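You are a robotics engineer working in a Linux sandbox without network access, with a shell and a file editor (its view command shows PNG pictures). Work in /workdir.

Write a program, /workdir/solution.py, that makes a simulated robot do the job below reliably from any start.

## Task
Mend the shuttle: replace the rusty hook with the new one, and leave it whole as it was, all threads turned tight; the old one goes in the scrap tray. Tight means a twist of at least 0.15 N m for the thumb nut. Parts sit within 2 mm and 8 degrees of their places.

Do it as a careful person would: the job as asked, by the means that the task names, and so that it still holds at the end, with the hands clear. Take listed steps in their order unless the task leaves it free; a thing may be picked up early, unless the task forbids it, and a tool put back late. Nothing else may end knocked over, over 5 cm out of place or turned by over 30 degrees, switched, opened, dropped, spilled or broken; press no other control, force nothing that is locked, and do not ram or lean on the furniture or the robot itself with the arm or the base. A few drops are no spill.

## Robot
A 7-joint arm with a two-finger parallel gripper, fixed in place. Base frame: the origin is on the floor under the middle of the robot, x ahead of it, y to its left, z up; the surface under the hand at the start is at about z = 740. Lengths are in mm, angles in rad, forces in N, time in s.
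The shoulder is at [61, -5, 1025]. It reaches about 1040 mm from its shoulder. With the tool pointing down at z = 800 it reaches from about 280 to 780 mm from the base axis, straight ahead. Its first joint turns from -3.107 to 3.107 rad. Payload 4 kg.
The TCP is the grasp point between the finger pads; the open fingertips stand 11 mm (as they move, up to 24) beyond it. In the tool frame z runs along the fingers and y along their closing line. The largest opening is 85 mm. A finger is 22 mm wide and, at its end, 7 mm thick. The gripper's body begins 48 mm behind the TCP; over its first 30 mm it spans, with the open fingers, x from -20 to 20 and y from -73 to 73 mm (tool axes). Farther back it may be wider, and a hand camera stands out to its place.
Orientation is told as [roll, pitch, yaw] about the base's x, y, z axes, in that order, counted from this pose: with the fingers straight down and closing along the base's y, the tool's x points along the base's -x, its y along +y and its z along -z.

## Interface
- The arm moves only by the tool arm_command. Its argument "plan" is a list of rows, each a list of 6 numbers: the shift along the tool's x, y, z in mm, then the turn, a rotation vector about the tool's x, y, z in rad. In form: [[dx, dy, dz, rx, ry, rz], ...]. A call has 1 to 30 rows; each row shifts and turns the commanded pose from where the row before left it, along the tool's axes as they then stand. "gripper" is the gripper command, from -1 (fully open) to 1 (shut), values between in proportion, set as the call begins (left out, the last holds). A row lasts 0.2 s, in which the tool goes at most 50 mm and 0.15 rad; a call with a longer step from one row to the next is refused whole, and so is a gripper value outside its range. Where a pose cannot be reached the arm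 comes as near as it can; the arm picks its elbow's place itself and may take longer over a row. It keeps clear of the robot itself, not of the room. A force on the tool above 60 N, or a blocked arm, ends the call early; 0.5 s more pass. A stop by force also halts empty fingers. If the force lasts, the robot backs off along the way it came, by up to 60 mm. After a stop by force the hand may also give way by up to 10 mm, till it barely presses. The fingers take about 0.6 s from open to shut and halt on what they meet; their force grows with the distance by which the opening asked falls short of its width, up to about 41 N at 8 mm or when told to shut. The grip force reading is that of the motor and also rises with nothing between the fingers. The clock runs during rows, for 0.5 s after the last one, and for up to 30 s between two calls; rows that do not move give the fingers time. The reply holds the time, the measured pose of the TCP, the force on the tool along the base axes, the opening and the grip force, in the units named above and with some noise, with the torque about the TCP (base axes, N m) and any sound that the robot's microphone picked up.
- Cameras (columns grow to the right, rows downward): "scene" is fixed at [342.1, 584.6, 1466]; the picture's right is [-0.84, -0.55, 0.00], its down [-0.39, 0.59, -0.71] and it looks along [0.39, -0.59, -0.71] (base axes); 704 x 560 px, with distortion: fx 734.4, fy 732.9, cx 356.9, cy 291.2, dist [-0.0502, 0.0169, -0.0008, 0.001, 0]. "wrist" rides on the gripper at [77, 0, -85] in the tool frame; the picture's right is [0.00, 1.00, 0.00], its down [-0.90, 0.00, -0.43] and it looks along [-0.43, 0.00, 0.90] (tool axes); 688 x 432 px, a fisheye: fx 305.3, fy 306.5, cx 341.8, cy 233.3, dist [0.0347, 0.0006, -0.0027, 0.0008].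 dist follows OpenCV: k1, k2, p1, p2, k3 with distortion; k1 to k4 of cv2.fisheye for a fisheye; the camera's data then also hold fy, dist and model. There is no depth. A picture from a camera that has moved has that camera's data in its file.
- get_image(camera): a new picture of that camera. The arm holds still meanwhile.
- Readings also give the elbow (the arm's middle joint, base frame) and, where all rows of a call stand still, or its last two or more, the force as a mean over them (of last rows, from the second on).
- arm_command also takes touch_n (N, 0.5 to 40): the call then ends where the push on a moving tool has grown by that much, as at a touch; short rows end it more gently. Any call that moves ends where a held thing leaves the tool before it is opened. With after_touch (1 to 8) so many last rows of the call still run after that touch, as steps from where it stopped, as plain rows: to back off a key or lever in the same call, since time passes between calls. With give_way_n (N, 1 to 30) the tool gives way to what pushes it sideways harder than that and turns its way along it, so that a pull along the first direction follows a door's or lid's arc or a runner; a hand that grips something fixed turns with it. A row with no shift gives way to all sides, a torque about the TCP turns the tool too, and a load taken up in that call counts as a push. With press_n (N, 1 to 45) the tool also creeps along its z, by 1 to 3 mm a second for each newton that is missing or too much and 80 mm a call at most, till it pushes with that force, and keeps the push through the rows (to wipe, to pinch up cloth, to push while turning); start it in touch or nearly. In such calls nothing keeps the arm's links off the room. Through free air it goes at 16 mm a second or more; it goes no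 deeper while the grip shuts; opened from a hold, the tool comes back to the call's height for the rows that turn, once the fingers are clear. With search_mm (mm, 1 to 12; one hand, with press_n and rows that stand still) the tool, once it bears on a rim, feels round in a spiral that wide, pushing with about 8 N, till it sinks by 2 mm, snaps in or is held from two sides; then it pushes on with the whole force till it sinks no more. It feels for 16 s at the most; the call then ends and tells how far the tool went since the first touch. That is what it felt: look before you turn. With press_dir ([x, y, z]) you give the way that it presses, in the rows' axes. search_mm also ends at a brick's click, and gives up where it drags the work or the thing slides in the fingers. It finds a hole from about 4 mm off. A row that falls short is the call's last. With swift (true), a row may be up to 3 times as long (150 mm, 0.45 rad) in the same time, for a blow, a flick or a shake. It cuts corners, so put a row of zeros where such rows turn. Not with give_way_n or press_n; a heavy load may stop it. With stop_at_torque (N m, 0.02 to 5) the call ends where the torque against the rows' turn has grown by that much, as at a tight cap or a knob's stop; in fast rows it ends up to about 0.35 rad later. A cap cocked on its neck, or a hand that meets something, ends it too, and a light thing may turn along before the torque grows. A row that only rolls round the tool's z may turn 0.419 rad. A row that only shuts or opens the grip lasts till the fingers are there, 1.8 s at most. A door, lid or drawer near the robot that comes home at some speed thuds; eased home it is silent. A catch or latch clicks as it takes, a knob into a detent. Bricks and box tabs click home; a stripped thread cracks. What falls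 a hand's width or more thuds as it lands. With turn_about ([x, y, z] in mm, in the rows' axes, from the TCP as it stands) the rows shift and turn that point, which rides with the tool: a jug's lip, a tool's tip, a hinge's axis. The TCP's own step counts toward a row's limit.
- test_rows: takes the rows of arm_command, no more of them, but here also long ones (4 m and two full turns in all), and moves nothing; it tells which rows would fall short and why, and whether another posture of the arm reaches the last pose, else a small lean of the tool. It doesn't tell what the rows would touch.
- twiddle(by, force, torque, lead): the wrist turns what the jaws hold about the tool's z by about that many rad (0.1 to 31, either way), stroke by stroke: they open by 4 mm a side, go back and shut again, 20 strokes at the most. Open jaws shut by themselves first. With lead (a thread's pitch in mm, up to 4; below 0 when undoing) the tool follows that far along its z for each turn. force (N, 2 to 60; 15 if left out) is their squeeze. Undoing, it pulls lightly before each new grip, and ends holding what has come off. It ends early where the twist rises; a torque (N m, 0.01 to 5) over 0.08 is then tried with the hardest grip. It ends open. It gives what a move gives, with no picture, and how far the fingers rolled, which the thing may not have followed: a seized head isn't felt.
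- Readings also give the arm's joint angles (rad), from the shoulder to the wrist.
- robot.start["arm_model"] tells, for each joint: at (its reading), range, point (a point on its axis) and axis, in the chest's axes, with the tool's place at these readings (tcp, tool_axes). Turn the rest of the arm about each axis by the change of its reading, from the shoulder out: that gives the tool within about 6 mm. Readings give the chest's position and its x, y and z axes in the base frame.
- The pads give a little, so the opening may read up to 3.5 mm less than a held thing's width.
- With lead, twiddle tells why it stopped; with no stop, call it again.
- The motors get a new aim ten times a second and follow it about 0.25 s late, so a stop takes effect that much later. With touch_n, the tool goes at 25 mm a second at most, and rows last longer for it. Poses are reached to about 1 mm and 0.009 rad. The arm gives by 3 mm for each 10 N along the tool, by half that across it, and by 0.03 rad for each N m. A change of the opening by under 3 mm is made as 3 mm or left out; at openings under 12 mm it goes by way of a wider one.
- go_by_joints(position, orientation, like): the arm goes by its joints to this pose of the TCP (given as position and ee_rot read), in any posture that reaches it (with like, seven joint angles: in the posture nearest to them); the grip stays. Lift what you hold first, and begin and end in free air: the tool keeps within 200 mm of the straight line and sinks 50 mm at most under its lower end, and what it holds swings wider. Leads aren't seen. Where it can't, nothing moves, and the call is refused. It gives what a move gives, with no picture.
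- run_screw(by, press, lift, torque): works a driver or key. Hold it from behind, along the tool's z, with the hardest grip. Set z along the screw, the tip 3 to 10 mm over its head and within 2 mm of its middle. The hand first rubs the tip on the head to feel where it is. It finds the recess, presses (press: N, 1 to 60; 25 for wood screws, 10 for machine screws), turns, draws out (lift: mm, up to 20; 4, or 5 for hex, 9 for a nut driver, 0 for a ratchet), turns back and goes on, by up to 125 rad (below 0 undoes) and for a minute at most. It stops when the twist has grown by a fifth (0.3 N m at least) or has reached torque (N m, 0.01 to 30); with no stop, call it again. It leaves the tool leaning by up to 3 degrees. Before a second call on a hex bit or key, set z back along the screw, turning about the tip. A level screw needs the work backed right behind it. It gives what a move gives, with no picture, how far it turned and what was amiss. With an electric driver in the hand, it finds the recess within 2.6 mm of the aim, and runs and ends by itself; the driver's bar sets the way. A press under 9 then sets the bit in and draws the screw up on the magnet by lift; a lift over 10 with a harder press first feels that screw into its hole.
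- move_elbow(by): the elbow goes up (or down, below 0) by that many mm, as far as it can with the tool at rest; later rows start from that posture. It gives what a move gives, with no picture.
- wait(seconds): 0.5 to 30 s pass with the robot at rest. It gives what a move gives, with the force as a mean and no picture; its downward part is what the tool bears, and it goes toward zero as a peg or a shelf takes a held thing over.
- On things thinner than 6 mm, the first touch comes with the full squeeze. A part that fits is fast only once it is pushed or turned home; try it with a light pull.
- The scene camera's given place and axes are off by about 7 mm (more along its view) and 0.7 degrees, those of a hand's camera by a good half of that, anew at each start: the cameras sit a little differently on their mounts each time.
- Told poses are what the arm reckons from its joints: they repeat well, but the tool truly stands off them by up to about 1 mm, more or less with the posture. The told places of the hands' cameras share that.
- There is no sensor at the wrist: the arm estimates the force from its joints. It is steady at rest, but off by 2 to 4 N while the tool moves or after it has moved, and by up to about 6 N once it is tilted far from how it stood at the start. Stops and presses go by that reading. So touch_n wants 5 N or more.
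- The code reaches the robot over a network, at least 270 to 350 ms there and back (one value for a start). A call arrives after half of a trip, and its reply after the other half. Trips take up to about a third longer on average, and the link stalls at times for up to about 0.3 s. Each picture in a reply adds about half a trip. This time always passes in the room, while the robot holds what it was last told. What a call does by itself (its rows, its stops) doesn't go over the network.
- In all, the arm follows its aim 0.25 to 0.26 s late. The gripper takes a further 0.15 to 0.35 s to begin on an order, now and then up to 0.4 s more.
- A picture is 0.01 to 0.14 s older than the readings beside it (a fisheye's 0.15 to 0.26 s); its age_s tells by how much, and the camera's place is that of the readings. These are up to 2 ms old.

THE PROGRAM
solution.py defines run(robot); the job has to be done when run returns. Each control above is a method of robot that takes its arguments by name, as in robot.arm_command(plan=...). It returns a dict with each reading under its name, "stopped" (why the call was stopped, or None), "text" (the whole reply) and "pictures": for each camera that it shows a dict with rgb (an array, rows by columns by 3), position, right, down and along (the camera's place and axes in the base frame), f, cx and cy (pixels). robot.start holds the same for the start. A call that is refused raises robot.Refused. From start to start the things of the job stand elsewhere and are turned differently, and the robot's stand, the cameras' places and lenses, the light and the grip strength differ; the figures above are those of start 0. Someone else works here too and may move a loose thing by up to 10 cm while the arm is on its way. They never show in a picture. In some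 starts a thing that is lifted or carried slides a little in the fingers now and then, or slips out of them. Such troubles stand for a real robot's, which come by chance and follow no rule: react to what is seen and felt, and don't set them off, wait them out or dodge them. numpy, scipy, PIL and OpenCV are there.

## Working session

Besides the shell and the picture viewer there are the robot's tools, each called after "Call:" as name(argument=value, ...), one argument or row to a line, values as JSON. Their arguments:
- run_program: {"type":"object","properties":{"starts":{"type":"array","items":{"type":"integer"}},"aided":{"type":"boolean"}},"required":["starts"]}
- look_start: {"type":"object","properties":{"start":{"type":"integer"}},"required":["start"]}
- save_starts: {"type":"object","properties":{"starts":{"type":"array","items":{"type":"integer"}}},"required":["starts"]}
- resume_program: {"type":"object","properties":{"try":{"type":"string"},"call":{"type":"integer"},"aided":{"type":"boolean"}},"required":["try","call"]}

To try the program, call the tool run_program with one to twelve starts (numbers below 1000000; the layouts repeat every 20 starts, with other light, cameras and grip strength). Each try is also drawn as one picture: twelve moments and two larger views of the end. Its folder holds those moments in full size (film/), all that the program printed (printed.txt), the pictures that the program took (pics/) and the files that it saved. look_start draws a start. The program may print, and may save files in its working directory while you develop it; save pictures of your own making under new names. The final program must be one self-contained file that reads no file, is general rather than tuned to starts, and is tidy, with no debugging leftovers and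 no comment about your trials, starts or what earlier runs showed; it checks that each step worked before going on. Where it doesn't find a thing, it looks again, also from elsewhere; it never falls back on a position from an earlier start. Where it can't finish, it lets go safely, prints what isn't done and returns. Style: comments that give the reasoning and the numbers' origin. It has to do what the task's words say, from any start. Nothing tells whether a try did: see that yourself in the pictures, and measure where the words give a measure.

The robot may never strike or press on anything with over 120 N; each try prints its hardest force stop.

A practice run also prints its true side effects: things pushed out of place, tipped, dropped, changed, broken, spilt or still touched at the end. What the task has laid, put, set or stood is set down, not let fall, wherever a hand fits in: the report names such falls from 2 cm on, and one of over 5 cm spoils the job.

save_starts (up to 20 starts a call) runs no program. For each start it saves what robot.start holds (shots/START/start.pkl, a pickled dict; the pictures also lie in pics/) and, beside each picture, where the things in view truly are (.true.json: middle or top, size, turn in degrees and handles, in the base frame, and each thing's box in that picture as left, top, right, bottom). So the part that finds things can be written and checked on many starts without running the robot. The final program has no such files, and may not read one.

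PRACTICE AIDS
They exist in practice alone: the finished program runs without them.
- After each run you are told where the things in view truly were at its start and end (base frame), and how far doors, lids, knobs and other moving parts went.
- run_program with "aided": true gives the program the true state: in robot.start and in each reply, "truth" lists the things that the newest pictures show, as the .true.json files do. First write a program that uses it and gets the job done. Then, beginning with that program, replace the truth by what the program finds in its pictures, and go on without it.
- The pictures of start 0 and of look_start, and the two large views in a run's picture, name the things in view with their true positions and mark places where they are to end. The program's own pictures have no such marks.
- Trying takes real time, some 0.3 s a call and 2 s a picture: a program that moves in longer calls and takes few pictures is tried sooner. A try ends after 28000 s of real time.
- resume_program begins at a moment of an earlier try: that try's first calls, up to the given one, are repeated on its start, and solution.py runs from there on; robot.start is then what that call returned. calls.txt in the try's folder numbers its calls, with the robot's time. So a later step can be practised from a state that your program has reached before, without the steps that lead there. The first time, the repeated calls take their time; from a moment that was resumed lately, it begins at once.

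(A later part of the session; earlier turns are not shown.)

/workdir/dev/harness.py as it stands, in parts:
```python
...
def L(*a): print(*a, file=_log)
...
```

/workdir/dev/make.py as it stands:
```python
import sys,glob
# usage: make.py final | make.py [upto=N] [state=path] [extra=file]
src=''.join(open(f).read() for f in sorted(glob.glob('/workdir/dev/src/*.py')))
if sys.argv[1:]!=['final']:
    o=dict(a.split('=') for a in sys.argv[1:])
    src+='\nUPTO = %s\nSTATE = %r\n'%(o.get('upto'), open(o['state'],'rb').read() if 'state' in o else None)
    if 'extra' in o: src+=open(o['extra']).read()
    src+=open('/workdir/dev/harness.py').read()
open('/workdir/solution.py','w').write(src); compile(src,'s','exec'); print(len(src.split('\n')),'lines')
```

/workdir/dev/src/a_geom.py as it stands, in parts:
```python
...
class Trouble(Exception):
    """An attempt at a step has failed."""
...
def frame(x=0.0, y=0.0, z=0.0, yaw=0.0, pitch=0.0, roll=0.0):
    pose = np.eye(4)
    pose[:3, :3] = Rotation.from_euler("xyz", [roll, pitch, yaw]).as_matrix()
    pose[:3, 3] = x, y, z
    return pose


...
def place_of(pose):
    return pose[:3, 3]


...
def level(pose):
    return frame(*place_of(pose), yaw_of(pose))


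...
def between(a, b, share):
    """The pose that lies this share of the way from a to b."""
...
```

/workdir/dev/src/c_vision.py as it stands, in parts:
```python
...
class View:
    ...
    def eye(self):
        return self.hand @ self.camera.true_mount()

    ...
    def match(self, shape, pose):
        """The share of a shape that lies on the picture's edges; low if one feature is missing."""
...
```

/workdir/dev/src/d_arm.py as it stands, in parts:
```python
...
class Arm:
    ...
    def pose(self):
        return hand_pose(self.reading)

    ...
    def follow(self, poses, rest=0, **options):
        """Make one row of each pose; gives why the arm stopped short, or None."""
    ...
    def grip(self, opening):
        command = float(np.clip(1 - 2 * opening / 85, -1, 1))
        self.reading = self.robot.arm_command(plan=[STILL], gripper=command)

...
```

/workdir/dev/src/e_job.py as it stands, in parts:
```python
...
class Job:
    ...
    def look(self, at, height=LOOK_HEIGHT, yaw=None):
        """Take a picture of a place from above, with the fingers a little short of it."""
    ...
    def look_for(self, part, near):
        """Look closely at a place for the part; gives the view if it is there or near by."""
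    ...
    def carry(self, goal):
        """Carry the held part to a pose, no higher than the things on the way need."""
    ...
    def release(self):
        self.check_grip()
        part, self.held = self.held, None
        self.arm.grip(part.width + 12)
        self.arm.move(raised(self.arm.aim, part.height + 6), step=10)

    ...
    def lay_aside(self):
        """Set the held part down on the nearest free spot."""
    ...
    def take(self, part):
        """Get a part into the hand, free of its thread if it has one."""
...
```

```bash
cd /workdir; cat > dev/lg.sh <<'EOF'
#!/bin/bash
# lg.sh RUN from_call to_call : compact log
awk -v a=$2 -v b=$3 '{ if (match($0, /^ *#[0-9]+/)) { s=substr($0,RSTART,RLENGTH); gsub(/[ #]/,"",s); n=s+0 } if (n>=a && n<=b) print }' /workdir/runs/$1/log.txt | grep -v "truth {}" | sed -e "s/; the commanded pose.*//" -e "s/the force on the tool changed by as much as was asked/touch/" -e "s/{'plan': /{/" -e "s/'touch_n': 6.0/T/" -e "s/ q7 [-0-9.]* / /" -e "s/ Mz [-0-9.]* / /" -e 's/^ *//' | cut -c1-${4:-210}
EOF
chmod +x dev/lg.sh; grep -n "^SAVED\|^ *! put_on\|^ *! take_off" runs/017_start22/log.txt; grep -h "twiddle\|feel_top" runs/017_start2[27]/log.txt | sed 's/.*twiddle//' | cut -c1-230; grep -h "locate_race" runs/017_start2[27]/log.txt | uniq -c
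```

```text
78:SAVED state 0 call 22
117:SAVED state 1 call 38
212:SAVED state 2 call 97
307:SAVED state 3 call 156
348:SAVED state 4 call 173
387:SAVED state 5 call 189
448:SAVED state 6 call 212
481:  ! put_on(new hook) Trouble('the new hook slipped from the fingers')
577:  ! put_on(new hook) Trouble('the new hook could not be gripped')
665:  ! put_on(new hook) Trouble('the new hook could not be gripped')
757:  ! put_on(new hook) Trouble('the new hook could not be gripped')
859:  ! put_on(new hook) Trouble('the new hook does not show in its seat')
909:SAVED state 7 call 424
957:  ! put_on(bobbin) Trouble('the bobbin sits askew')
1004:SAVED state 8 call 466
1052:SAVED state 9 call 486
1140:SAVED state 10 call 542
1172:  ! put_on(thumb nut) Trouble('the thumb nut slipped from the fingers')
1261:SAVED state 11 call 612
1311:SAVED state 12 call 633
1329:SAVED state 13 call 637
 < feel_top(thumb nut, doubt=20) = -3.66 
 {'by': 8, 'lead': 0.8, 'torque': 0.25} t1121 (658.10 205.00 815.50 -10.2°) F [1.6, 0.8, -0.3] Mz -0.04 w 35.5 g 0.1 q7 -0.71 fingers rolled: 3.019 | strokes: 5 | stopped: the twist at the wrist rose to the torque asked for
 {'by': 4, 'lead': 0.8, 'torque': 0.17} t1132 (658.00 205.10 815.50 -11.3°) F [0.8, 1.4, -1.2] Mz 0.06 w 35.5 g 0.0 q7 -0.73 fingers rolled: 0.017 | strokes: 2 | stopped: the twist at the wrist rose to the torque asked for
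   < feel_top(thumb nut, doubt=10) = -0.30 
 {'by': 8, 'lead': 0.8, 'torque': 0.25} t1336 (657.40 104.90 817.80 29.0°) F [0.8, -0.3, -1.4] Mz 0.13 w 35.5 g 0.0 q7 -0.00 fingers rolled: 2.461 | strokes: 3 | stopped: the twist at the wrist rose to the torque asked for
 {'by': 4, 'lead': 0.8, 'torque': 0.17} t1348 (657.40 104.80 817.80 21.0°) F [-0.1, 1.3, -0.6] Mz 0.1 w 36.0 g 0.0 q7 -0.12 fingers rolled: 0.035 | strokes: 2 | stopped: the twist at the wrist rose to the torque asked for
   < feel_top(thumb nut, doubt=10) = -0.30 
 < feel_top(thumb nut, doubt=20) = -5.99 
 {'by': 8, 'lead': 0.8, 'torque': 0.25} t719 (608.00 5.40 817.30 -123.8°) F [1.0, -1.4, 0.8] Mz 0.01 w 35.5 g 0.0 q7 -2.15 fingers rolled: 2.653 | strokes: 3 | stopped: the twist at the wrist rose to the torque asked for
 {'by': 4, 'lead': 0.8, 'torque': 0.17} t730 (608.40 5.50 817.40 -126.2°) F [0.4, -0.9, -0.3] Mz 0.03 w 35.5 g 0.0 q7 -2.18 fingers rolled: 0.017 | strokes: 2 | stopped: the twist at the wrist rose to the torque asked for
   < feel_top(thumb nut, doubt=10) = 0.10 
 {'by': 8, 'lead': 0.8, 'torque': 0.25} t893 (608.20 -95.00 815.50 -135.0°) F [0.5, -0.6, 0.5] Mz 0.15 w 35.2 g 0.0 q7 -2.16 fingers rolled: 3.054 | strokes: 3 | stopped: the twist at the wrist rose to the torque asked for
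 {'by': 4, 'lead': 0.8, 'torque': 0.17} t905 (608.30 -94.90 815.60 -136.2°) F [0.2, -0.4, 0.7] Mz 0.05 w 35.2 g 0.1 q7 -2.17 fingers rolled: 0.017 | strokes: 2 | stopped: the twist at the wrist rose to the torque asked for
   < feel_top(thumb nut, doubt=10) = 0.10 
     12   < locate_race() = None race (658.57 154.87 753.22 -0.1°)
      1   < locate_race() = None race (658.26 154.68 753.22 -0.9°)
      6   < locate_race() = None race (608.58 -44.86 752.72 0.0°)
```

```bash
cd /workdir; dev/lg.sh 017_start22 213 256; echo ...; dev/lg.sh 017_start22 375 450
```

```text
#213  {9} t491 (623.80 155.00 840.60 -0.1°) F [0.4, 1.0, 1.5] w 16.8 g 0.1 
#214 view w=16.8 hand (623.80 155.00 840.60 -0.1° t0.7)
< locate_race() = None race (658.57 154.87 753.22 -0.1°)
> pick(new hook)
#215  {1, 'gripper': 0.6} t493 (623.80 155.10 840.60 -0.1°) F [0.3, 1.2, 1.5] w 16.8 g 0.1 
> find(new hook)
#216  {7} t495 (615.80 5.10 840.10 -0.1°) F [-1.0, 2.5, 1.6] w 16.8 g 0.1 
#217 view w=16.8 hand (615.80 5.10 840.10 -0.1° t0.9)
< passes(new hook, view217, (650.57 4.54 760.98 -0.5°), need=0.40) = True m=0.91 w=-0.12
< find(new hook) = view217 pose (650.57 4.54 760.98 -0.5°) in race (-7.73 -150.34 7.76 -0.4°)
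#218  {3} t497 (650.00 4.70 840.00 -0.6°) F [-0.6, 0.0, -1.7] w 16.8 g 0.1 
#219  {6, T} t499 (650.40 5.00 814.60 -0.6°) F [0.9, 0.8, 1.0] w 16.8 g 0.0 
< feel((650.57 4.54 815.98 -0.5°), step=5) = -1.38 
#220 view w=16.8 hand (650.40 5.00 814.60 -0.6° t0.8)
#221  {8, T} t502 (650.10 5.20 791.50 0.0°) F [-0.7, 1.2, 1.0] w 16.8 g 0.0 
< feel((650.56 4.60 792.48 -0.3°), step=3) = -0.98 
#222  {1, 'gripper': 1.0} t504 (650.30 5.20 791.70 -0.1°) F [-0.7, 1.2, 1.2] w 5.1 g 27.5 
#223 view w=5.1 hand (650.30 5.20 791.70 -0.0°)
truth {'new hook': ([654.0, 6.0, 770.0], -90.0, 0)}
< see_hold(view223, sure=True) = (0.01 0.01 -31.22 -0.5°) was (0.32 0.00 -31.22 -0.2°) m=0.78
< pick(new hook) = None pose (650.56 4.60 760.48 -0.3°) in race (-7.74 -150.28 7.26 -0.2°)
> insert(new hook, rests=0)
#224  {6, T} t506 (650.90 4.60 814.80 -0.1°) F [1.3, 2.2, 0.1] w 5.1 g 27.8 
< feel((650.56 4.60 815.44 -0.3°), step=4) = -0.64 
#225  {14} t508 (653.50 61.00 840.00 -0.1°) F [-0.9, 2.0, 0.6] w 0.0 g 23.5 stopped in row 6: the held thing left the tool
! insert(new hook, rests=0) Trouble('the new hook slipped from the fingers')
! put_on(new hook) Trouble('the new hook slipped from the fingers')
> put_on(new hook)
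#226  {5} t510 (623.50 155.40 840.70 -0.1°) F [-0.4, 0.9, -0.1] w 0.0 g 24.5 
#227 view w=0.0 hand (623.50 155.40 840.70 -0.0° t0.8)
truth {'new hook': ([648.0, 32.0, 766.0], -81.0, 13)}
< locate_race() = None race (658.57 154.87 753.22 -0.1°)
> pick(new hook)
#228  {1, 'gripper': 0.6} t512 (623.60 155.70 840.90 -0.1°) F [-0.4, 1.0, -0.1] w 16.8 g 0.0 
> find(new hook)
#229  {5} t514 (618.60 60.60 841.70 -0.1°) F [0.7, 0.5, 0.9] w 16.8 g 0.0 
#230 view w=16.8 hand (618.60 60.60 841.70 -0.0° t0.8)
< passes(new hook, view230, (654.13 60.15 753.22 5.0°), need=0.40) = False m=0.02 w=-0.06
< passes(new hook, view230, (643.70 29.65 753.64 6.8°), 0.50) = True m=0.66 w=0.07
< passes(new hook, view230, (641.46 28.60 740.68 48.9°), 0.50) = False m=0.49 w=0.09
< passes(new hook, view230, (644.58 30.60 759.98 6.6°), 0.50) = True m=0.64 w=0.06
< passes(new hook, view230, (645.63 32.29 767.73 9.1°), 0.50) = True m=0.51 w=0.07
#231  {3} t519 (608.90 29.40 842.10 -0.2°) F [0.0, 0.4, 0.0] w 16.8 g 0.0 
#232 view w=16.8 hand (608.90 29.40 842.10 -0.1°)
< passes(new hook, view232, (643.72 29.91 753.64 8.2°), need=0.40) = True m=0.75 w=-0.05
< find(new hook) = view232 pose (643.72 29.91 753.64 8.2°) in race (-14.62 -124.98 0.42 8.3°)
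#233  {4} t522 (643.90 29.50 840.90 8.4°) F [-0.5, -0.1, 0.8] w 16.8 g 0.1 
#234  {7, T} t524 (643.60 29.70 808.80 8.4°) F [0.7, -0.4, 1.7] w 16.8 g 0.0 
< feel((643.72 29.91 808.64 8.2°), step=5) = 0.16 
#235 view w=16.8 hand (643.60 29.70 808.80 8.4°)
#236  {8, T} t527 (643.80 30.00 790.40 7.9°) F [0.3, 1.3, 1.6] w 16.8 g 0.0 stopped in row 8: touch
< feel((643.75 29.82 785.22 8.1°), step=3) = 5.18 
#237  {1, 'gripper': 0.6} t528 (644.00 30.00 790.50 7.9°) F [0.6, 1.3, 1.3] w 16.8 g 0.0 
> find(new hook)
#238  {6} t530 (608.60 30.10 841.80 -0.1°) F [-0.5, 1.0, 0.0] w 16.8 g 0.1 
#239 view w=16.8 hand (608.60 30.10 841.80 -0.1°)
truth {'new hook': ([649.0, 32.0, 766.0], -81.0, 13)}
< passes(new hook, view239, (644.28 30.52 753.22 8.6°), need=0.40) = True m=0.75 w=-0.08
< find(new hook) = view239 pose (644.28 30.52 753.22 8.6°) in race (-14.07 -124.37 0.00 8.7°)
#240  {7} t533 (644.30 29.50 841.10 37.4°) F [-1.2, 2.1, 0.5] w 16.8 g 0.1 
#241  {7, T} t535 (644.00 30.70 807.60 37.3°) F [1.8, 1.2, 1.4] w 16.8 g 0.0 
< feel((644.28 30.52 808.22 37.3°), step=5) = -0.62 
#242 view w=16.8 hand (644.00 30.70 807.60 37.4°)
#243  {8, T} t538 (643.30 30.40 790.80 35.1°) F [0.5, 2.0, 3.0] w 16.8 g 0.1 stopped in row 8: touch
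< feel((644.37 30.46 785.22 34.4°), step=3) = 5.58 
#244  {1, 'gripper': 0.6} t539 (643.50 30.20 790.80 35.1°) F [0.6, 1.8, 2.6] w 16.8 g 0.1 
> find(new hook)
#245  {9} t542 (609.90 30.80 841.40 -0.2°) F [0.3, 0.8, 0.4] w 16.8 g 0.0 
#246 view w=16.8 hand (609.90 30.80 841.40 -0.2° t0.8)
truth {'new hook': ([649.0, 33.0, 766.0], -82.0, 13)}
< passes(new hook, view246, (644.87 30.59 753.22 6.5°), need=0.40) = True m=0.75 w=-0.09
< find(new hook) = view246 pose (644.87 30.59 753.22 6.5°) in race (-13.48 -124.30 0.00 6.6°)
#247  {5} t544 (645.00 30.50 840.80 -22.2°) F [-1.0, 2.7, -0.9] w 16.8 g 0.0 
#248  {7, T} t546 (644.70 30.10 807.40 -22.2°) F [1.2, 0.4, 0.6] w 16.8 g 0.0 
< feel((644.87 30.59 808.22 -22.1°), step=5) = -0.82 
#249 view w=16.8 hand (644.70 30.10 807.40 -22.2° t0.9)
#250  {8, T} t550 (644.90 30.70 791.30 -22.2°) F [1.4, 2.0, 2.3] w 16.8 g 0.1 stopped in row 8: touch
< feel((644.95 30.51 785.22 -21.7°), step=3) = 6.08 
#251  {1, 'gripper': 0.6} t550 (644.90 30.60 791.30 -22.2°) F [1.2, 1.9, 2.1] w 16.8 g 0.1 
> find(new hook)
#252  {7} t553 (609.80 30.90 841.00 0.2°) F [0.8, 0.4, 0.0] w 16.8 g 0.0 
#253 view w=16.8 hand (609.80 30.90 841.00 0.2° t0.8)
< passes(new hook, view253, (645.43 30.81 753.22 6.6°), need=0.40) = True m=0.76 w=-0.09
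< find(new hook) = view253 pose (645.43 30.81 753.22 6.6°) in race (-12.92 -124.08 0.00 6.7°)
#254  {10} t556 (645.80 30.50 841.30 64.0°) F [-2.0, 0.9, 0.4] w 16.8 g 0.0 
#255  {7, T} t558 (645.70 30.40 808.40 63.9°) F [1.2, 2.0, 1.8] w 16.8 g 0.1 
< feel((645.43 30.81 808.22 63.9°), step=5) = 0.18 
#256 view w=16.8 hand (645.70 30.40 808.40 64.0° t0.7)
...
#375  {5} t756 (652.30 34.60 841.50 -22.3°) F [1.4, 2.1, 1.0] w 16.8 g 0.0 
#376  {7, T} t758 (652.80 33.90 808.80 -22.8°) F [-0.7, 0.7, 1.6] w 16.8 g 0.1 
< feel((652.42 34.32 808.22 -22.5°), step=5) = 0.58 
#377 view w=16.8 hand (652.80 33.90 808.80 -22.7°)
#378  {8, T} t761 (652.90 34.40 790.50 -22.3°) F [-0.5, 2.5, 1.0] w 16.8 g 0.1 stopped in row 8: touch
< feel((652.57 34.28 785.22 -21.9°), step=3) = 5.28 
#379  {1, 'gripper': 0.6} t762 (652.30 33.90 790.70 -22.3°) F [-0.3, 2.0, 1.0] w 16.8 g 0.1 
> find(new hook)
#380  {7} t764 (616.40 34.10 841.40 0.1°) F [1.4, 1.1, -0.1] w 16.8 g 0.1 
#381 view w=16.8 hand (616.40 34.10 841.40 0.1° t0.8)
< passes(new hook, view381, (653.16 34.36 753.22 6.5°), need=0.40) = True m=0.74 w=-0.11
< find(new hook) = view381 pose (653.16 34.36 753.22 6.5°) in race (-5.19 -120.52 0.00 6.6°)
#382  {10} t768 (653.30 34.20 840.70 63.8°) F [-1.0, -0.5, 0.5] w 16.8 g 0.1 
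#383  {7, T} t770 (653.10 34.10 807.60 63.7°) F [0.2, 1.4, 1.5] w 16.8 g 0.1 
< feel((653.16 34.36 808.22 63.8°), step=5) = -0.62 
#384 view w=16.8 hand (653.10 34.10 807.60 63.7° t0.9)
#385  {8, T} t773 (654.70 34.10 790.10 61.3°) F [-0.4, 0.7, 0.7] w 16.8 g 0.0 stopped in row 8: touch
< feel((653.36 34.54 785.22 61.0°), step=3) = 4.88 
#386  {1, 'gripper': 0.6} t774 (653.10 34.50 790.10 61.3°) F [1.0, 0.1, 0.0] w 16.8 g 0.0 
> find(new hook)
#387  {12} t778 (616.80 34.70 841.50 -0.2°) F [-0.3, -0.2, 0.0] w 16.8 g 0.1 
#388 view w=16.8 hand (616.80 34.70 841.50 -0.1° t0.9)
truth {'new hook': ([658.0, 36.0, 766.0], -84.0, 12)}
< passes(new hook, view388, (653.55 34.46 753.22 5.5°), need=0.40) = True m=0.77 w=-0.07
< find(new hook) = view388 pose (653.55 34.46 753.22 5.5°) in race (-4.81 -120.42 0.00 5.6°)
#389  {9} t781 (653.80 34.80 841.30 -51.5°) F [-1.8, 1.2, 1.8] w 16.8 g 0.1 
#390  {7, T} t783 (654.30 34.40 808.10 -51.5°) F [0.9, -0.5, 2.7] w 16.8 g 0.1 
< feel((653.55 34.46 808.22 -51.8°), step=5) = -0.12 
#391 view w=16.8 hand (654.30 34.40 808.10 -51.4° t0.7)
#392  {7, T} t786 (654.20 34.10 787.60 -51.5°) F [2.0, -0.7, 0.8] w 16.8 g 0.1 
< feel((653.73 34.30 787.81 -51.5°), step=3) = -0.21 
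#393  {1, 'gripper': 1.0} t787 (654.40 34.40 787.90 -51.5°) F [1.4, 0.1, 1.3] w 5.1 g 27.6 
#394 view w=5.1 hand (654.40 34.40 787.90 -51.5°)
truth {'new hook': ([657.0, 37.0, 762.0], -77.0, 0)}
< see_hold(view394, sure=True) = (0.42 -0.06 -32.09 64.4°) was (-0.37 0.00 -32.09 57.3°) m=0.74
< pick(new hook) = None pose (653.73 34.30 755.81 5.8°) in race (-4.62 -120.58 2.59 5.9°)
> insert(new hook, rests=0)
#395  {8, T} t790 (653.80 34.20 817.40 -51.5°) F [1.0, 2.1, -1.2] w 5.1 g 27.9 
< feel((653.73 34.30 816.31 -51.5°), step=4) = 1.09 
#396  {13} t794 (658.80 155.40 821.90 -64.5°) F [1.5, -0.3, 0.5] w 5.1 g 27.8 
#397 view w=5.1 hand (658.80 155.40 821.90 -64.4° t0.8)
truth {'new hook': ([662.0, 156.0, 796.0], -89.0, 0)}
< see_hold(view397) = (0.68 -0.21 -32.09 65.7°) was (0.42 -0.06 -32.09 64.4°) m=0.86
< race_stands(view397) = True d=(0.05 -0.20 0.00 0.1°) m=0.93
#398  {3} t796 (658.70 156.20 820.30 -65.8°) F [1.9, -1.4, 0.7] w 5.1 g 27.8 
#399  {8, T} t798 (658.40 155.40 818.10 -65.8°) F [1.1, 0.3, 3.2] w 5.6 g 28.3 stopped in row 4: touch
< feel((658.53 155.63 808.31 -65.8°)) = 9.79 
#400  {2, 'press_n': 8, 'search_mm': 4} t815 (658.80 155.30 812.90 -65.9° t0.9) F [-7.1, -12.8, 9.2] w 5.6 g 28.1 the tool went since the first touch: [0.3, 0.4, -4.5]
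#401  {1, 'gripper': 0.6} t817 (659.20 155.80 812.70 -65.9° t0.9) F [-0.3, -0.3, -1.1] w 16.8 g 0.0 
#402  {5} t819 (659.80 166.40 830.70 -65.4°) F [0.5, 0.7, -1.7] w 16.8 g 0.0 
< insert(new hook, rests=0) = True 
#403  {12} t822 (624.00 154.50 841.60 -0.0°) F [1.0, 1.1, 0.2] w 16.8 g 0.0 
#404 view w=16.8 hand (624.00 154.50 841.60 0.0° t0.8)
truth {'new hook': ([662.0, 156.0, 788.0], -84.0, 0)}
< passes(new hook, view404, (658.73 154.98 779.22 -2.4°), need=0.35) = False m=0.12 w=-0.11
! check_seat(new hook) Trouble('the new hook does not show in its seat')
! put_on(new hook) Trouble('the new hook does not show in its seat')
> put_on(new hook)
#405  {3} t824 (623.30 155.30 841.50 -0.0°) F [1.8, 1.4, 0.4] w 16.8 g 0.1 
#406 view w=16.8 hand (623.30 155.30 841.50 0.0°)
< locate_race() = None race (658.57 154.87 753.22 -0.1°)
> pick(new hook)
#407  {1, 'gripper': 0.6} t826 (623.30 155.30 841.40 -0.0°) F [1.8, 1.4, 0.4] w 16.8 g 0.0 
> find(new hook)
#408  {3} t827 (623.50 154.50 840.60 0.0°) F [0.1, 0.6, 0.0] w 16.8 g 0.0 
#409 view w=16.8 hand (623.50 154.50 840.60 0.0° t0.9)
< passes(new hook, view409, (658.69 155.03 779.22 -3.8°), need=0.40) = False m=0.09 w=-0.13
< passes(new hook, view409, (657.19 156.46 768.78 48.2°), 0.50) = False m=0.42 w=-0.07
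< passes(new hook, view409, (655.34 151.53 768.32 -71.9°), 0.50) = False m=0.39 w=-0.07
< passes(new hook, view409, (658.83 154.98 779.72 6.0°), 0.50) = True m=0.91 w=-0.09
< passes(new hook, view409, (666.79 160.60 790.83 -108.8°), 0.50) = False m=0.38 w=-0.11
< find(new hook) = view409 pose (658.83 154.98 779.72 6.0°) in race (0.26 0.11 26.50 6.1°)
#410  {4} t832 (658.40 155.10 841.00 6.0°) F [-2.8, 0.2, -0.7] w 16.8 g 0.1 
#411  {2, T} t833 (658.30 154.80 834.30 6.0°) F [-2.0, 0.0, 0.7] w 16.8 g 0.0 
< feel((658.83 154.98 834.72 6.0°), step=5) = -0.42 
#412 view w=16.8 hand (658.30 154.80 834.30 6.0° t0.9)
#413  {8, T} t836 (658.20 154.90 811.60 6.0°) F [0.6, 0.8, 1.1] w 16.8 g 0.1 
< feel((658.86 154.90 811.57 5.9°), step=3) = 0.03 
#414  {1, 'gripper': 1.0} t838 (658.30 155.20 811.70 6.0°) F [0.1, 1.0, 1.4] w 5.1 g 27.8 
#415 view w=5.1 hand (658.30 155.20 811.70 6.0°)
< see_hold(view415, sure=True) = (0.78 -0.12 -32.12 -0.3°) was (0.65 0.00 -32.12 -0.1°) m=0.85
< pick(new hook) = None pose (658.86 154.90 779.57 5.9°) in race (0.29 0.03 26.35 6.0°)
> insert(new hook, rests=0)
#416  {8, T} t841 (658.70 155.30 841.30 6.0°) F [-0.2, 1.7, -2.7] w 5.1 g 27.5 
< feel((658.86 154.90 841.34 5.9°), step=4) = -0.04 
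#417  {6} t843 (657.10 155.20 821.60 0.4°) F [0.2, -0.8, 0.4] w 5.1 g 27.5 
#418 view w=5.1 hand (657.10 155.20 821.60 0.4° t0.9)
truth {'new hook': ([661.0, 156.0, 798.0], -90.0, 0)}
< see_hold(view418) = (0.90 -0.11 -32.12 -0.4°) was (0.78 -0.12 -32.12 -0.3°) m=0.75
< race_stands(view418) = True d=(-0.72 0.55 0.00 0.0°) m=0.68
#419  {3} t845 (657.40 155.20 820.00 0.4°) F [-0.1, -0.9, -0.4] w 5.1 g 27.8 
#420  {8, T} t848 (657.80 155.00 811.50 0.4°) F [0.5, 1.1, 1.9] w 5.1 g 27.7 stopped in row 8: touch
< feel((657.80 154.85 808.34 0.3°)) = 3.16 
#421  {1, 'gripper': 0.6} t849 (657.90 155.00 811.50 0.4°) F [0.6, 1.1, 1.6] w 16.8 g 0.0 
#422  {5} t851 (657.20 155.20 834.80 0.4°) F [0.3, 1.0, -0.4] w 16.8 g 0.0 
< insert(new hook, rests=0) = True 
#423  {4} t852 (623.90 154.90 841.10 -0.1°) F [1.7, 0.6, 0.8] w 16.8 g 0.1 
#424 view w=16.8 hand (623.90 154.90 841.10 -0.1° t0.7)
truth {'new hook': ([662.0, 156.0, 788.0], -90.0, 0)}
< passes(new hook, view424, (658.58 155.19 779.22 0.1°), need=0.35) = True m=0.94 w=-0.11
< check_seat(new hook) = None pose (658.58 155.19 779.22 0.1°) in race (0.01 0.32 26.00 0.2°)
< put_on(new hook) = None 
SAVED state 7 call 424
< persist(put_on, new hook) = None 
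> persist(put_on, bobbin)
> put_on(bobbin)
#425  {3} t854 (623.90 154.90 841.00 -0.1°) F [1.6, 0.5, 0.6] w 16.8 g 0.0 
#426 view w=16.8 hand (623.90 154.90 841.00 -0.1° t0.7)
< locate_race() = None race (658.57 154.87 753.22 -0.1°)
> pick(bobbin)
#427  {1, 'gripper': 0.24} t856 (623.60 154.90 841.30 -0.2°) F [0.8, 0.3, -1.0] w 32.8 g 0.0 
> find(bobbin)
#428  {9} t859 (565.10 -49.90 841.50 -0.2°) F [1.6, 2.1, 0.3] w 32.8 g 0.0 
#429 view w=32.8 hand (565.10 -49.90 841.50 -0.1° t0.8)
< passes(bobbin, view429, (600.11 -49.71 753.22 -0.1°), need=0.40) = True m=0.87 w=-0.14
< find(bobbin) = view429 pose (600.11 -49.71 753.22 -0.1°) in race (-58.09 -204.68 0.00 -0.0°)
#430  {3} t861 (599.80 -49.70 841.00 -0.2°) F [-0.4, 1.1, 1.1] w 32.8 g 0.0 
#431  {9, T} t864 (599.90 -49.90 798.90 -0.2°) F [1.1, 0.6, 1.6] w 32.8 g 0.0 
< feel((600.11 -49.71 798.72 -0.1°), step=5) = 0.18 
#432 view w=32.8 hand (599.90 -49.90 798.90 -0.1°)
#433  {7, T} t866 (599.80 -50.50 781.00 -0.2°) F [0.4, 1.3, 1.5] w 32.8 g 0.0 
< feel((600.07 -49.79 780.72 -0.1°), step=3) = 0.28 
#434  {1, 'gripper': 0.73} t868 (599.80 -50.40 781.00 -0.2°) F [0.6, 1.4, 1.6] w 20.3 g 25.5 
#435 view w=20.3 hand (599.80 -50.40 781.00 -0.2° t0.9)
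truth {'shuttle bobbin': ([600.0, -50.0, 759.0], -90.0, 0)}
< see_hold(view435, sure=True) = (0.35 -0.07 -27.78 0.0°) was (0.27 0.00 -27.78 0.0°) m=0.95
< pick(bobbin) = None pose (600.07 -49.79 753.22 -0.1°) in race (-58.13 -204.76 0.00 -0.0°)
> insert(bobbin, rests=0)
#436  {8, T} t871 (600.10 -49.80 812.40 -0.2°) F [0.4, 0.0, -2.9] w 20.3 g 25.4 
< feel((600.07 -49.79 812.00 -0.1°), step=4) = 0.40 
#437  {16} t875 (658.70 155.40 827.40 -0.2°) F [0.1, 1.8, 1.1] w 20.3 g 25.3 
#438 view w=20.3 hand (658.70 155.40 827.40 -0.1° t1.0)
truth {'shuttle bobbin': ([659.0, 156.0, 805.0], -90.0, 0)}
< see_hold(view438) = (0.55 -0.14 -27.78 0.0°) was (0.35 -0.07 -27.78 0.0°) m=0.72
< race_stands(view438) = True d=(-0.52 0.70 0.00 0.2°) m=0.70
#439  {3} t877 (658.60 155.00 826.30 -0.2°) F [0.4, 1.7, 1.1] w 20.3 g 26.2 
#440  {12, T} t879 (658.60 155.20 822.70 -0.2°) F [2.3, -0.4, 1.1] w 20.3 g 25.5 stopped in row 6: touch
< feel((658.03 155.39 810.00 -0.1°)) = 12.70 
#441  {2, 'press_n': 8, 'search_mm': 4} t887 (656.30 154.10 813.00 0.1° t1.3) F [1.7, 1.0, 1.4] w 20.3 g 25.6 the tool went since the first touch: [-2.7, -0.9, -0.2] | stopped in row 2: it sank and bears again,
#442  {1, 'gripper': 0.24} t889 (655.90 153.90 812.70 0.1° t1.3) F [0.6, 1.1, 0.7] w 32.3 g 0.0 
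#443  {4} t890 (655.80 153.90 831.10 0.1° t1.3) F [1.3, 0.0, -2.5] w 32.3 g 0.0 
< insert(bobbin, rests=0) = True 
#444  {4} t892 (623.40 155.00 841.40 0.1°) F [0.3, 0.4, -1.0] w 32.3 g 0.1 
#445 view w=32.3 hand (623.40 155.00 841.40 0.1° t0.7)
truth {'new hook': ([661.0, 155.0, 788.0], -87.0, 0), 'shuttle bobbin': ([656.0, 155.0, 791.0], -88.0, 0)}
< passes(bobbin, view445, (656.91 154.37 785.22 -0.1°), need=0.35) = True m=0.59 w=0.05
! check_seat(bobbin) Trouble('the bobbin sits askew')
! put_on(bobbin) Trouble('the bobbin sits askew')
> put_on(bobbin)
#446  {3} t894 (623.40 155.00 841.20 0.1°) F [0.2, 0.3, -1.0] w 32.3 g 0.0 
#447 view w=32.3 hand (623.40 155.00 841.20 0.1° t0.9)
< locate_race() = None race (658.57 154.87 753.22 -0.1°)
> pick(bobbin)
#448  {1, 'gripper': 0.24} t896 (623.40 155.00 841.20 0.1°) F [0.4, 0.2, -1.0] w 32.3 g 0.0 
> find(bobbin)
#449  {3} t897 (622.80 154.30 841.30 -0.4°) F [-0.5, -0.5, 0.9] w 32.3 g 0.0 
#450 view w=32.3 hand (622.80 154.30 841.30 -0.4° t0.8)
< passes(bobbin, view450, (657.06 154.31 785.22 -0.1°), need=0.40) = True m=0.67 w=0.03
< find(bobbin) = view450 pose (657.06 154.31 785.22 -0.1°) in race (-1.51 -0.56 32.00 -0.0°)
```

```bash
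cd /workdir; dev/lg.sh 017_start22 548 578; for r in 017_start22 017_start27; do echo $r; grep -E "> insert|see_hold\(view[0-9]+\) |search_mm" runs/$r/log.txt | sed -e 's/^ *//' -e 's/F \[.*the tool went/went/' | cut -c1-130; done
```

```text
#548  {4} t1150 (602.10 42.40 841.00 0.0°) F [-0.5, -0.4, 0.1] w 36.0 g 0.2 
#549  {9, T} t1153 (602.20 42.70 800.80 0.0°) F [-0.8, 2.1, -0.1] w 36.0 g 0.0 
< feel((601.56 42.54 800.22 -0.1°), step=5) = 0.58 
#550 view w=36.0 hand (602.20 42.70 800.80 0.1°)
#551  {7, T} t1155 (602.00 42.40 780.60 0.0°) F [-0.3, 1.3, 0.8] w 36.0 g 0.1 
< feel((601.52 42.70 780.22 -0.1°), step=3) = 0.38 
#552  {1, 'gripper': 0.65} t1158 (602.00 42.40 780.70 0.0°) F [-0.3, 1.0, 1.0] w 24.0 g 29.3 
#553 view w=24.0 hand (602.00 42.40 780.70 0.0°)
truth {'thumb nut2': ([601.0, 43.0, 760.0], -148.0, 2)}
< see_hold(view553, sure=True) = (-0.77 -0.06 -27.48 0.0°) was (-0.35 0.00 -27.48 0.0°) m=0.66
< pick(thumb nut) = None pose (601.52 42.70 753.22 -0.1°) in race (-56.85 -112.27 0.00 -0.0°)
> insert(thumb nut, rests=5.00)
#554  {8, T} t1160 (602.60 42.40 805.00 0.0°) F [1.0, 1.3, -2.2] w 12.8 g 0.1 stopped in row 7: the held thing left the tool
< feel((601.52 42.70 811.70 -0.1°), step=4) = -6.70 
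! insert(thumb nut, rests=5.00) Trouble('the thumb nut slipped from the fingers')
! put_on(thumb nut) Trouble('the thumb nut slipped from the fingers')
> put_on(thumb nut)
#555  {8} t1163 (623.60 154.80 840.50 0.0°) F [1.4, -0.8, 0.2] w 15.7 g 0.1 
#556 view w=15.7 hand (623.60 154.80 840.50 0.1° t1.0)
truth {'thumb nut2': ([601.0, 44.0, 760.0], -154.0, 0)}
< locate_race() = None race (658.57 154.87 753.22 -0.1°)
> pick(thumb nut)
#557  {1, 'gripper': 0.15} t1165 (623.70 154.70 840.80 0.0°) F [1.4, -0.6, 0.4] w 35.5 g 0.1 
> find(thumb nut)
#558  {6} t1167 (566.10 42.40 841.70 0.1°) F [0.2, 2.5, 0.3] w 35.5 g 0.0 
#559 view w=35.5 hand (566.10 42.40 841.70 0.1° t0.8)
< passes(thumb nut, view559, (601.46 43.42 753.22 0.0°), need=0.40) = True m=0.97 w=0.29
< find(thumb nut) = view559 pose (601.46 43.42 753.22 0.0°) in race (-56.91 -111.55 0.00 0.1°)
#560  {4} t1169 (600.60 43.10 841.10 -0.3°) F [-1.1, 0.1, 0.4] w 36.0 g 0.0 
#561  {9, T} t1172 (601.30 43.50 800.40 -0.4°) F [-1.4, 1.2, 0.8] w 35.5 g 0.0 
< feel((601.46 43.42 800.22 -0.1°), step=5) = 0.18 
#562 view w=35.5 hand (601.30 43.50 800.40 -0.4°)
#563  {7, T} t1174 (601.70 42.60 780.10 -0.5°) F [1.4, -0.6, 1.2] w 35.5 g 0.1 
< feel((601.53 43.38 780.22 -0.1°), step=3) = -0.12 
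#564  {1, 'gripper': 0.65} t1176 (601.60 42.70 780.10 -0.0°) F [0.8, -1.2, 0.7] w 23.7 g 23.4 
#565 view w=23.7 hand (601.60 42.70 780.10 0.1°)
truth {'thumb nut2': ([601.0, 43.0, 760.0], -154.0, 0)}
< see_hold(view565, sure=True) = (-0.75 -0.17 -26.88 -0.0°) was (-0.13 0.00 -26.88 -0.0°) m=0.72
< pick(thumb nut) = None pose (601.53 43.38 753.22 0.0°) in race (-56.84 -111.60 0.00 0.1°)
> insert(thumb nut, rests=5.00)
#566  {8, T} t1179 (601.50 43.50 800.90 0.1°) F [2.1, 0.6, -3.0] w 23.7 g 24.4 stopped in row 7: touch
< feel((601.53 43.38 811.10 -0.1°), step=4) = -10.20 
#567  {3, T} t1180 (601.80 43.40 810.80 -0.5°) F [1.5, 0.0, -1.8] w 23.7 g 24.1 
< feel((601.53 43.38 811.10 -0.1°), step=4) = -0.30 
#568  {10} t1183 (659.30 104.20 830.10 -0.4°) F [0.1, 2.4, 1.1] w 23.7 g 23.8 
#569 view w=23.7 hand (659.30 104.20 830.10 -0.4°)
truth {'thumb nut2': ([658.0, 104.0, 810.0], -155.0, 0)}
< see_hold(view569) = (-0.83 -0.19 -26.88 -0.0°) was (-0.75 -0.17 -26.88 -0.0°) m=0.74
< race_stands(view569) = True d=(-0.51 -0.88 0.00 0.1°) m=0.61
#570  {3} t1185 (659.40 105.50 829.30 0.0°) F [2.2, 1.4, -0.1] w 23.7 g 24.4 
#571  {7, T} t1187 (659.50 105.20 824.20 0.1°) F [1.3, -0.2, 0.4] w 23.7 g 24.2 stopped in row 7: touch
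< feel((659.26 105.01 819.10 -0.1°)) = 5.10 
#572  {2, 'press_n': 8, 'search_mm': 4} t1205 (657.30 104.40 820.00 -1.5° t0.8) F [6.9, -4.0, 7.0] w 23.7 g 29.0 the tool went since the first touch: [-1.9, -0.5, -1.9]
#573  {1, 'gripper': 0.15} t1207 (657.30 104.40 820.00 -1.5° t0.8) F [3.5, 1.2, 0.2] w 36.5 g 0.1 
#574  {5} t1209 (652.70 108.50 833.30 -1.5°) F [2.5, -0.3, -2.9] w 36.5 g 0.1 
< insert(thumb nut, rests=5.00) = True 
> screw_down(thumb nut)
#575  {5, T} t1210 (658.60 104.40 822.40 0.1°) F [1.0, 0.5, -0.7] w 36.5 g 0.1 
< feel((658.48 104.87 822.22 -0.1°), step=3) = 0.18 
> spin(thumb nut, -1)
#576  {1, 'gripper': 0.2} t1212 (658.50 104.50 822.20 0.1°) F [0.9, 0.6, -0.7] w 33.6 g 0.0 
#577  {8} t1216 (658.80 105.20 822.40 167.3°) F [0.0, 2.9, 0.0] w 33.6 g 0.0 
#578  {1, 'gripper': 0.53} t1217 (658.80 104.10 822.60 167.1°) F [1.1, -1.3, 0.7] w 24.0 g 13.8 
017_start22
> insert(new hook, rests=0)
> insert(new hook, rests=0)
< see_hold(view397) = (0.68 -0.21 -32.09 65.7°) was (0.42 -0.06 -32.09 64.4°) m=0.86
#400  {'plan': 2, 'press_n': 8, 'search_mm': 4} t815 (658.80 155.30 812.90 -65.9° t0.9) went since the first touch: [0.3, 0.4, -4.
> insert(new hook, rests=0)
< see_hold(view418) = (0.90 -0.11 -32.12 -0.4°) was (0.78 -0.12 -32.12 -0.3°) m=0.75
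> insert(bobbin, rests=0)
< see_hold(view438) = (0.55 -0.14 -27.78 0.0°) was (0.35 -0.07 -27.78 0.0°) m=0.72
#441  {'plan': 2, 'press_n': 8, 'search_mm': 4} t887 (656.30 154.10 813.00 0.1° t1.3) went since the first touch: [-2.7, -0.9, -0.
> insert(bobbin, rests=0)
< see_hold(view459) = (-0.67 -0.14 -26.89 0.0°) was (-0.65 -0.05 -26.89 0.0°) m=0.79
#462  {'plan': 2, 'press_n': 8, 'search_mm': 4} t916 (660.10 155.20 811.90 -0.3°) went since the first touch: [0.3, 0.3, -11.2] | 
> insert(race cover, rests=0)
< see_hold(view480) = (-23.47 -0.24 -30.88 -0.1°) was (-23.49 -0.15 -30.88 -0.1°) m=0.83
> insert(thumb nut, rests=5.00)
< see_hold(view500) = (-0.29 -0.11 -26.38 -0.0°) was (-0.29 -0.08 -26.38 -0.0°) m=0.65
> insert(thumb nut, rests=5.00)
> insert(thumb nut, rests=5.00)
< see_hold(view569) = (-0.83 -0.19 -26.88 -0.0°) was (-0.75 -0.17 -26.88 -0.0°) m=0.74
#572  {'plan': 2, 'press_n': 8, 'search_mm': 4} t1205 (657.30 104.40 820.00 -1.5° t0.8) went since the first touch: [-1.9, -0.5, -
> insert(bobbin holder, rests=0)
< see_hold(view627) = (0.76 -0.15 -32.08 -1.5°) was (0.67 -0.06 -32.08 -1.4°) m=0.73
017_start27
> insert(new hook, rests=0)
< see_hold(view225) = (0.06 -0.12 -31.14 -0.0°) was (0.10 -0.07 -31.14 -0.2°) m=0.74
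> insert(bobbin, rests=0)
< see_hold(view245) = (-0.13 0.01 -27.48 -0.0°) was (-0.26 -0.04 -27.48 -0.0°) m=0.79
#248  {'plan': 2, 'press_n': 8, 'search_mm': 4} t538 (608.70 -44.80 811.50 -0.0°) went since the first touch: [-0.3, -0.1, -10.4] 
> insert(race cover, rests=0)
< see_hold(view266) = (-23.85 -0.38 -31.21 0.0°) was (-23.88 -0.19 -31.21 0.3°) m=0.81
> insert(thumb nut, rests=5.00)
< see_hold(view286) = (-0.59 -0.12 -26.48 -0.0°) was (-0.49 -0.11 -26.48 -0.0°) m=0.71
> insert(thumb nut, rests=5.00)
< see_hold(view342) = (-2.06 -0.01 -26.69 0.0°) was (-0.98 -0.04 -26.68 0.0°) m=0.76
#345  {'plan': 2, 'press_n': 8, 'search_mm': 4} t776 (608.00 -94.80 819.50 -0.1°) went since the first touch: [-3.0, 0.2, -4.3] | 
> insert(bobbin holder, rests=0)
< see_hold(view399) = (-0.37 -0.00 -31.58 -1.3°) was (-0.37 -0.00 -31.58 -1.4°) m=0.72
```

```bash
cd /workdir; dev/lg.sh 017_start27 336 350; for r in 017_start22 017_start27 013_start0 013_start2 013_start10; do echo $r; grep -o "'[a-z 0-9]*': (\[[0-9., -]*\], [-0-9.]*, [1-9][0-9]*)" runs/$r/log.txt | grep -v ", 1)" | grep -v "36.0, 766\|766.0\], -8" | tr '\n' ';'; echo; done
```

```text
#336 view w=36.0 hand (551.10 -157.70 799.90 0.2°)
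#337  {7, T} t756 (551.20 -158.20 779.30 0.2°) F [0.5, -0.7, 0.8] w 36.0 g 0.2 
< feel((550.77 -157.48 779.72 0.0°), step=3) = -0.42 
#338  {1, 'gripper': 0.65} t758 (551.30 -158.20 779.40 0.2°) F [0.6, -0.8, 0.9] w 24.0 g 44.1 
#339 view w=24.0 hand (551.30 -158.20 779.40 0.2°)
truth {'thumb nut2': ([550.0, -158.0, 760.0], -146.0, 2)}
< see_hold(view339, sure=True) = (-0.98 -0.04 -26.68 0.0°) was (-0.47 0.00 -26.68 0.0°) m=0.67
< pick(thumb nut) = None pose (550.77 -157.48 752.72 0.0°) in race (-57.89 -112.58 0.00 0.0°)
> insert(thumb nut, rests=5.00)
#340  {8, T} t761 (550.80 -157.60 809.60 0.2°) F [1.2, -0.7, -1.4] w 24.0 g 44.3 
< feel((550.77 -157.48 810.40 0.0°), step=4) = -0.80 
#341  {10} t764 (610.20 -95.50 828.80 0.2°) F [0.1, -1.8, 0.8] w 24.0 g 43.1 
#342 view w=24.0 hand (610.20 -95.50 828.80 0.2°)
truth {'thumb nut2': ([609.0, -95.0, 811.0], -145.0, 1)}
< see_hold(view342) = (-2.06 -0.01 -26.69 0.0°) was (-0.98 -0.04 -26.68 0.0°) m=0.76
< race_stands(view342) = True d=(-0.65 -1.12 0.00 0.2°) m=0.65
#343  {3} t766 (611.20 -95.00 827.90 0.2°) F [0.7, -1.6, 0.1] w 24.0 g 43.6 
#344  {7, T} t768 (611.20 -95.00 823.90 0.2°) F [0.3, -0.8, 1.4] w 24.0 g 43.7 stopped in row 7: touch
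< feel((610.73 -94.89 818.40 0.0°)) = 5.50 
#345  {2, 'press_n': 8, 'search_mm': 4} t776 (608.00 -94.80 819.50 -0.1°) F [0.3, -1.7, 3.6] w 24.0 g 43.1 the tool went since the first touch: [-3.0, 0.2, -4.3] | stopped in row 2: it sank and bears again, or 
#346  {1, 'gripper': 0.15} t778 (608.00 -94.80 819.40 -0.1°) F [0.8, -1.0, 2.5] w 36.0 g 0.1 
#347  {5} t780 (608.20 -95.00 839.60 -0.1°) F [0.8, -1.2, -0.4] w 36.0 g 0.1 
< insert(thumb nut, rests=5.00) = True 
> screw_down(thumb nut)
#348  {6, T} t782 (608.80 -94.60 820.90 -0.1°) F [1.0, -0.8, 2.1] w 36.0 g 0.0 
< feel((608.61 -94.86 821.72 0.0°), step=3) = -0.82 
> spin(thumb nut, -1)
#349  {1, 'gripper': 0.2} t783 (608.80 -94.60 820.90 -0.1°) F [1.0, -0.8, 2.2] w 33.3 g 0.1 
#350  {7} t786 (609.30 -95.00 821.90 154.0°) F [1.9, -1.6, 0.9] w 33.3 g 0.1 
017_start22
'thumb nut': ([601.0, 275.0, 760.0], -147.0, 2);'thumb nut': ([659.0, 205.0, 810.0], -147.0, 2);'thumb nut2': ([601.0, 43.0, 760.0], -148.0, 2);
017_start27
'thumb nut2': ([550.0, -158.0, 760.0], -146.0, 2);
013_start0

013_start2

013_start10
```

```bash
cd /workdir; cat > dev/x2.py <<'EOF'

def _exp(job):
    arm = job.arm; rob = arm.robot
    rng = np.random.default_rng(int(abs(job.arm.camera.error[0]) * 1e4))
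    names = {'new hook': 'new hook', 'rusty hook': 'rusty hook', 'bobbin': 'shuttle bobbin', 'race cover': 'race cover', 'bobbin holder': 'bobbin holder', 'thumb nut': 'thumb nut'}
    def truth(part, near):
        c = [x for x in rob.truth if x['name'] == names[part.name]]
        return min(c, key=lambda x: norm(np.array(x['centre'][:2]) - near[:2, 3])) if c else None
    def drops(part):
        r = part.shape.box[0]
        for k in range(3):
            try: job.take(part)
            except Trouble as e:
                L('EXP cannot take', part.name, e); return
            u = rng.uniform(0.05, 0.95) * r
            if part in job.nuts:
                s = 1 if part is job.nuts[0] else -1
                p, d = np.array([rng.uniform(-8, 8), s * (rng.choice([61, 75]) + u)]), np.array([0, s])
            else:
                s = {'new hook': 1, 'bobbin holder': -1, 'race cover': -1}.get(part.name, rng.choice([-1, 1]))
                if job.race[0, 3] > 690: s = -1
                y = {'new hook': 0 if s > 0 else 30, 'bobbin holder': -25}.get(part.name, 0) + rng.uniform(-12, 12)
                p, d = np.array([s * (rng.choice([28 - 0.35 * abs(y), 50]) + u), y]), np.array([s, 0])
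            way = d * rng.choice([-1, 1])
            a = job.race @ frame(*(p - 12 * way), 56); b = job.race @ frame(*(p + 12 * way), 56)
            try: job.carry(a)
            except Trouble as e:
                L('EXP natural', e)
                if job.held is not None: return
            else:
                goal = b @ inv(job.hold)
                arm.follow([between(arm.aim, goal, q) for q in (0.05, 0.3, 0.65, 1)], rest=3, gripper=1 - 2 * (part.width + 14) / 85)
                job.held = None; part.pose = job.race @ frame(*p)
            arm.aim = arm.pose @ np.eye(4); arm.aim = level(arm.aim)
            arm.grip(60)
            job.look(part.pose, 130); t = truth(part, part.pose)
            L('EXP drop', part.name, 'at', p, 'way', way, '->', t and (np.array(t['centre']) - place_of(job.race), t['yaw'], t['tilt']))
            if t is None: return
            part.pose = frame(*t['centre'][:2], job.mat)
            if t['tilt'] > 4:
                arm.grip(85)
                for x, y, yaw in ((0, 0, 0), (0, 120, 0), (80, 0, 0), (0, -120, 0), (0, 0, -1.5), (-120, 0, 1.5)):
                    v = job.look(frame(x, y) @ part.pose, yaw=yaw)
                    t = truth(part, part.pose); L('EXP view', part.name, v.n, t and (t['centre'], t['yaw'], t['tilt']))
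                return
        try:
            job.take(part); job.lay_aside()
        except Trouble as e: L('EXP cannot park', part.name, e)
    for part in (*job.nuts, job.holder, job.cover, job.bobbin, job.rusty_hook, job.new_hook):
        if job.held is not None: job.release()
        drops(part)
Job.steps = lambda job: [('exp', lambda part: _exp(job), job.nuts[0])]
_find = Job.find
def _quick(self, part):
    view = part.pose is not None and self.look_for(part, part.pose)
    if view: return view
    if part.pose is None: return _find(self, part)
    raise Trouble('not seen')
Job.find = _quick
EOF
python3 - <<'EOF'
s=open('/workdir/dev/x2.py').read()
s=s.replace("for part in (*job.nuts, job.holder, job.cover,","for part in (job.holder, *job.nuts, job.cover,")
open('/workdir/dev/x2.py','w').write(s)
EOF
python3 dev/make.py extra=dev/x2.py
```

```text
1182 lines
```

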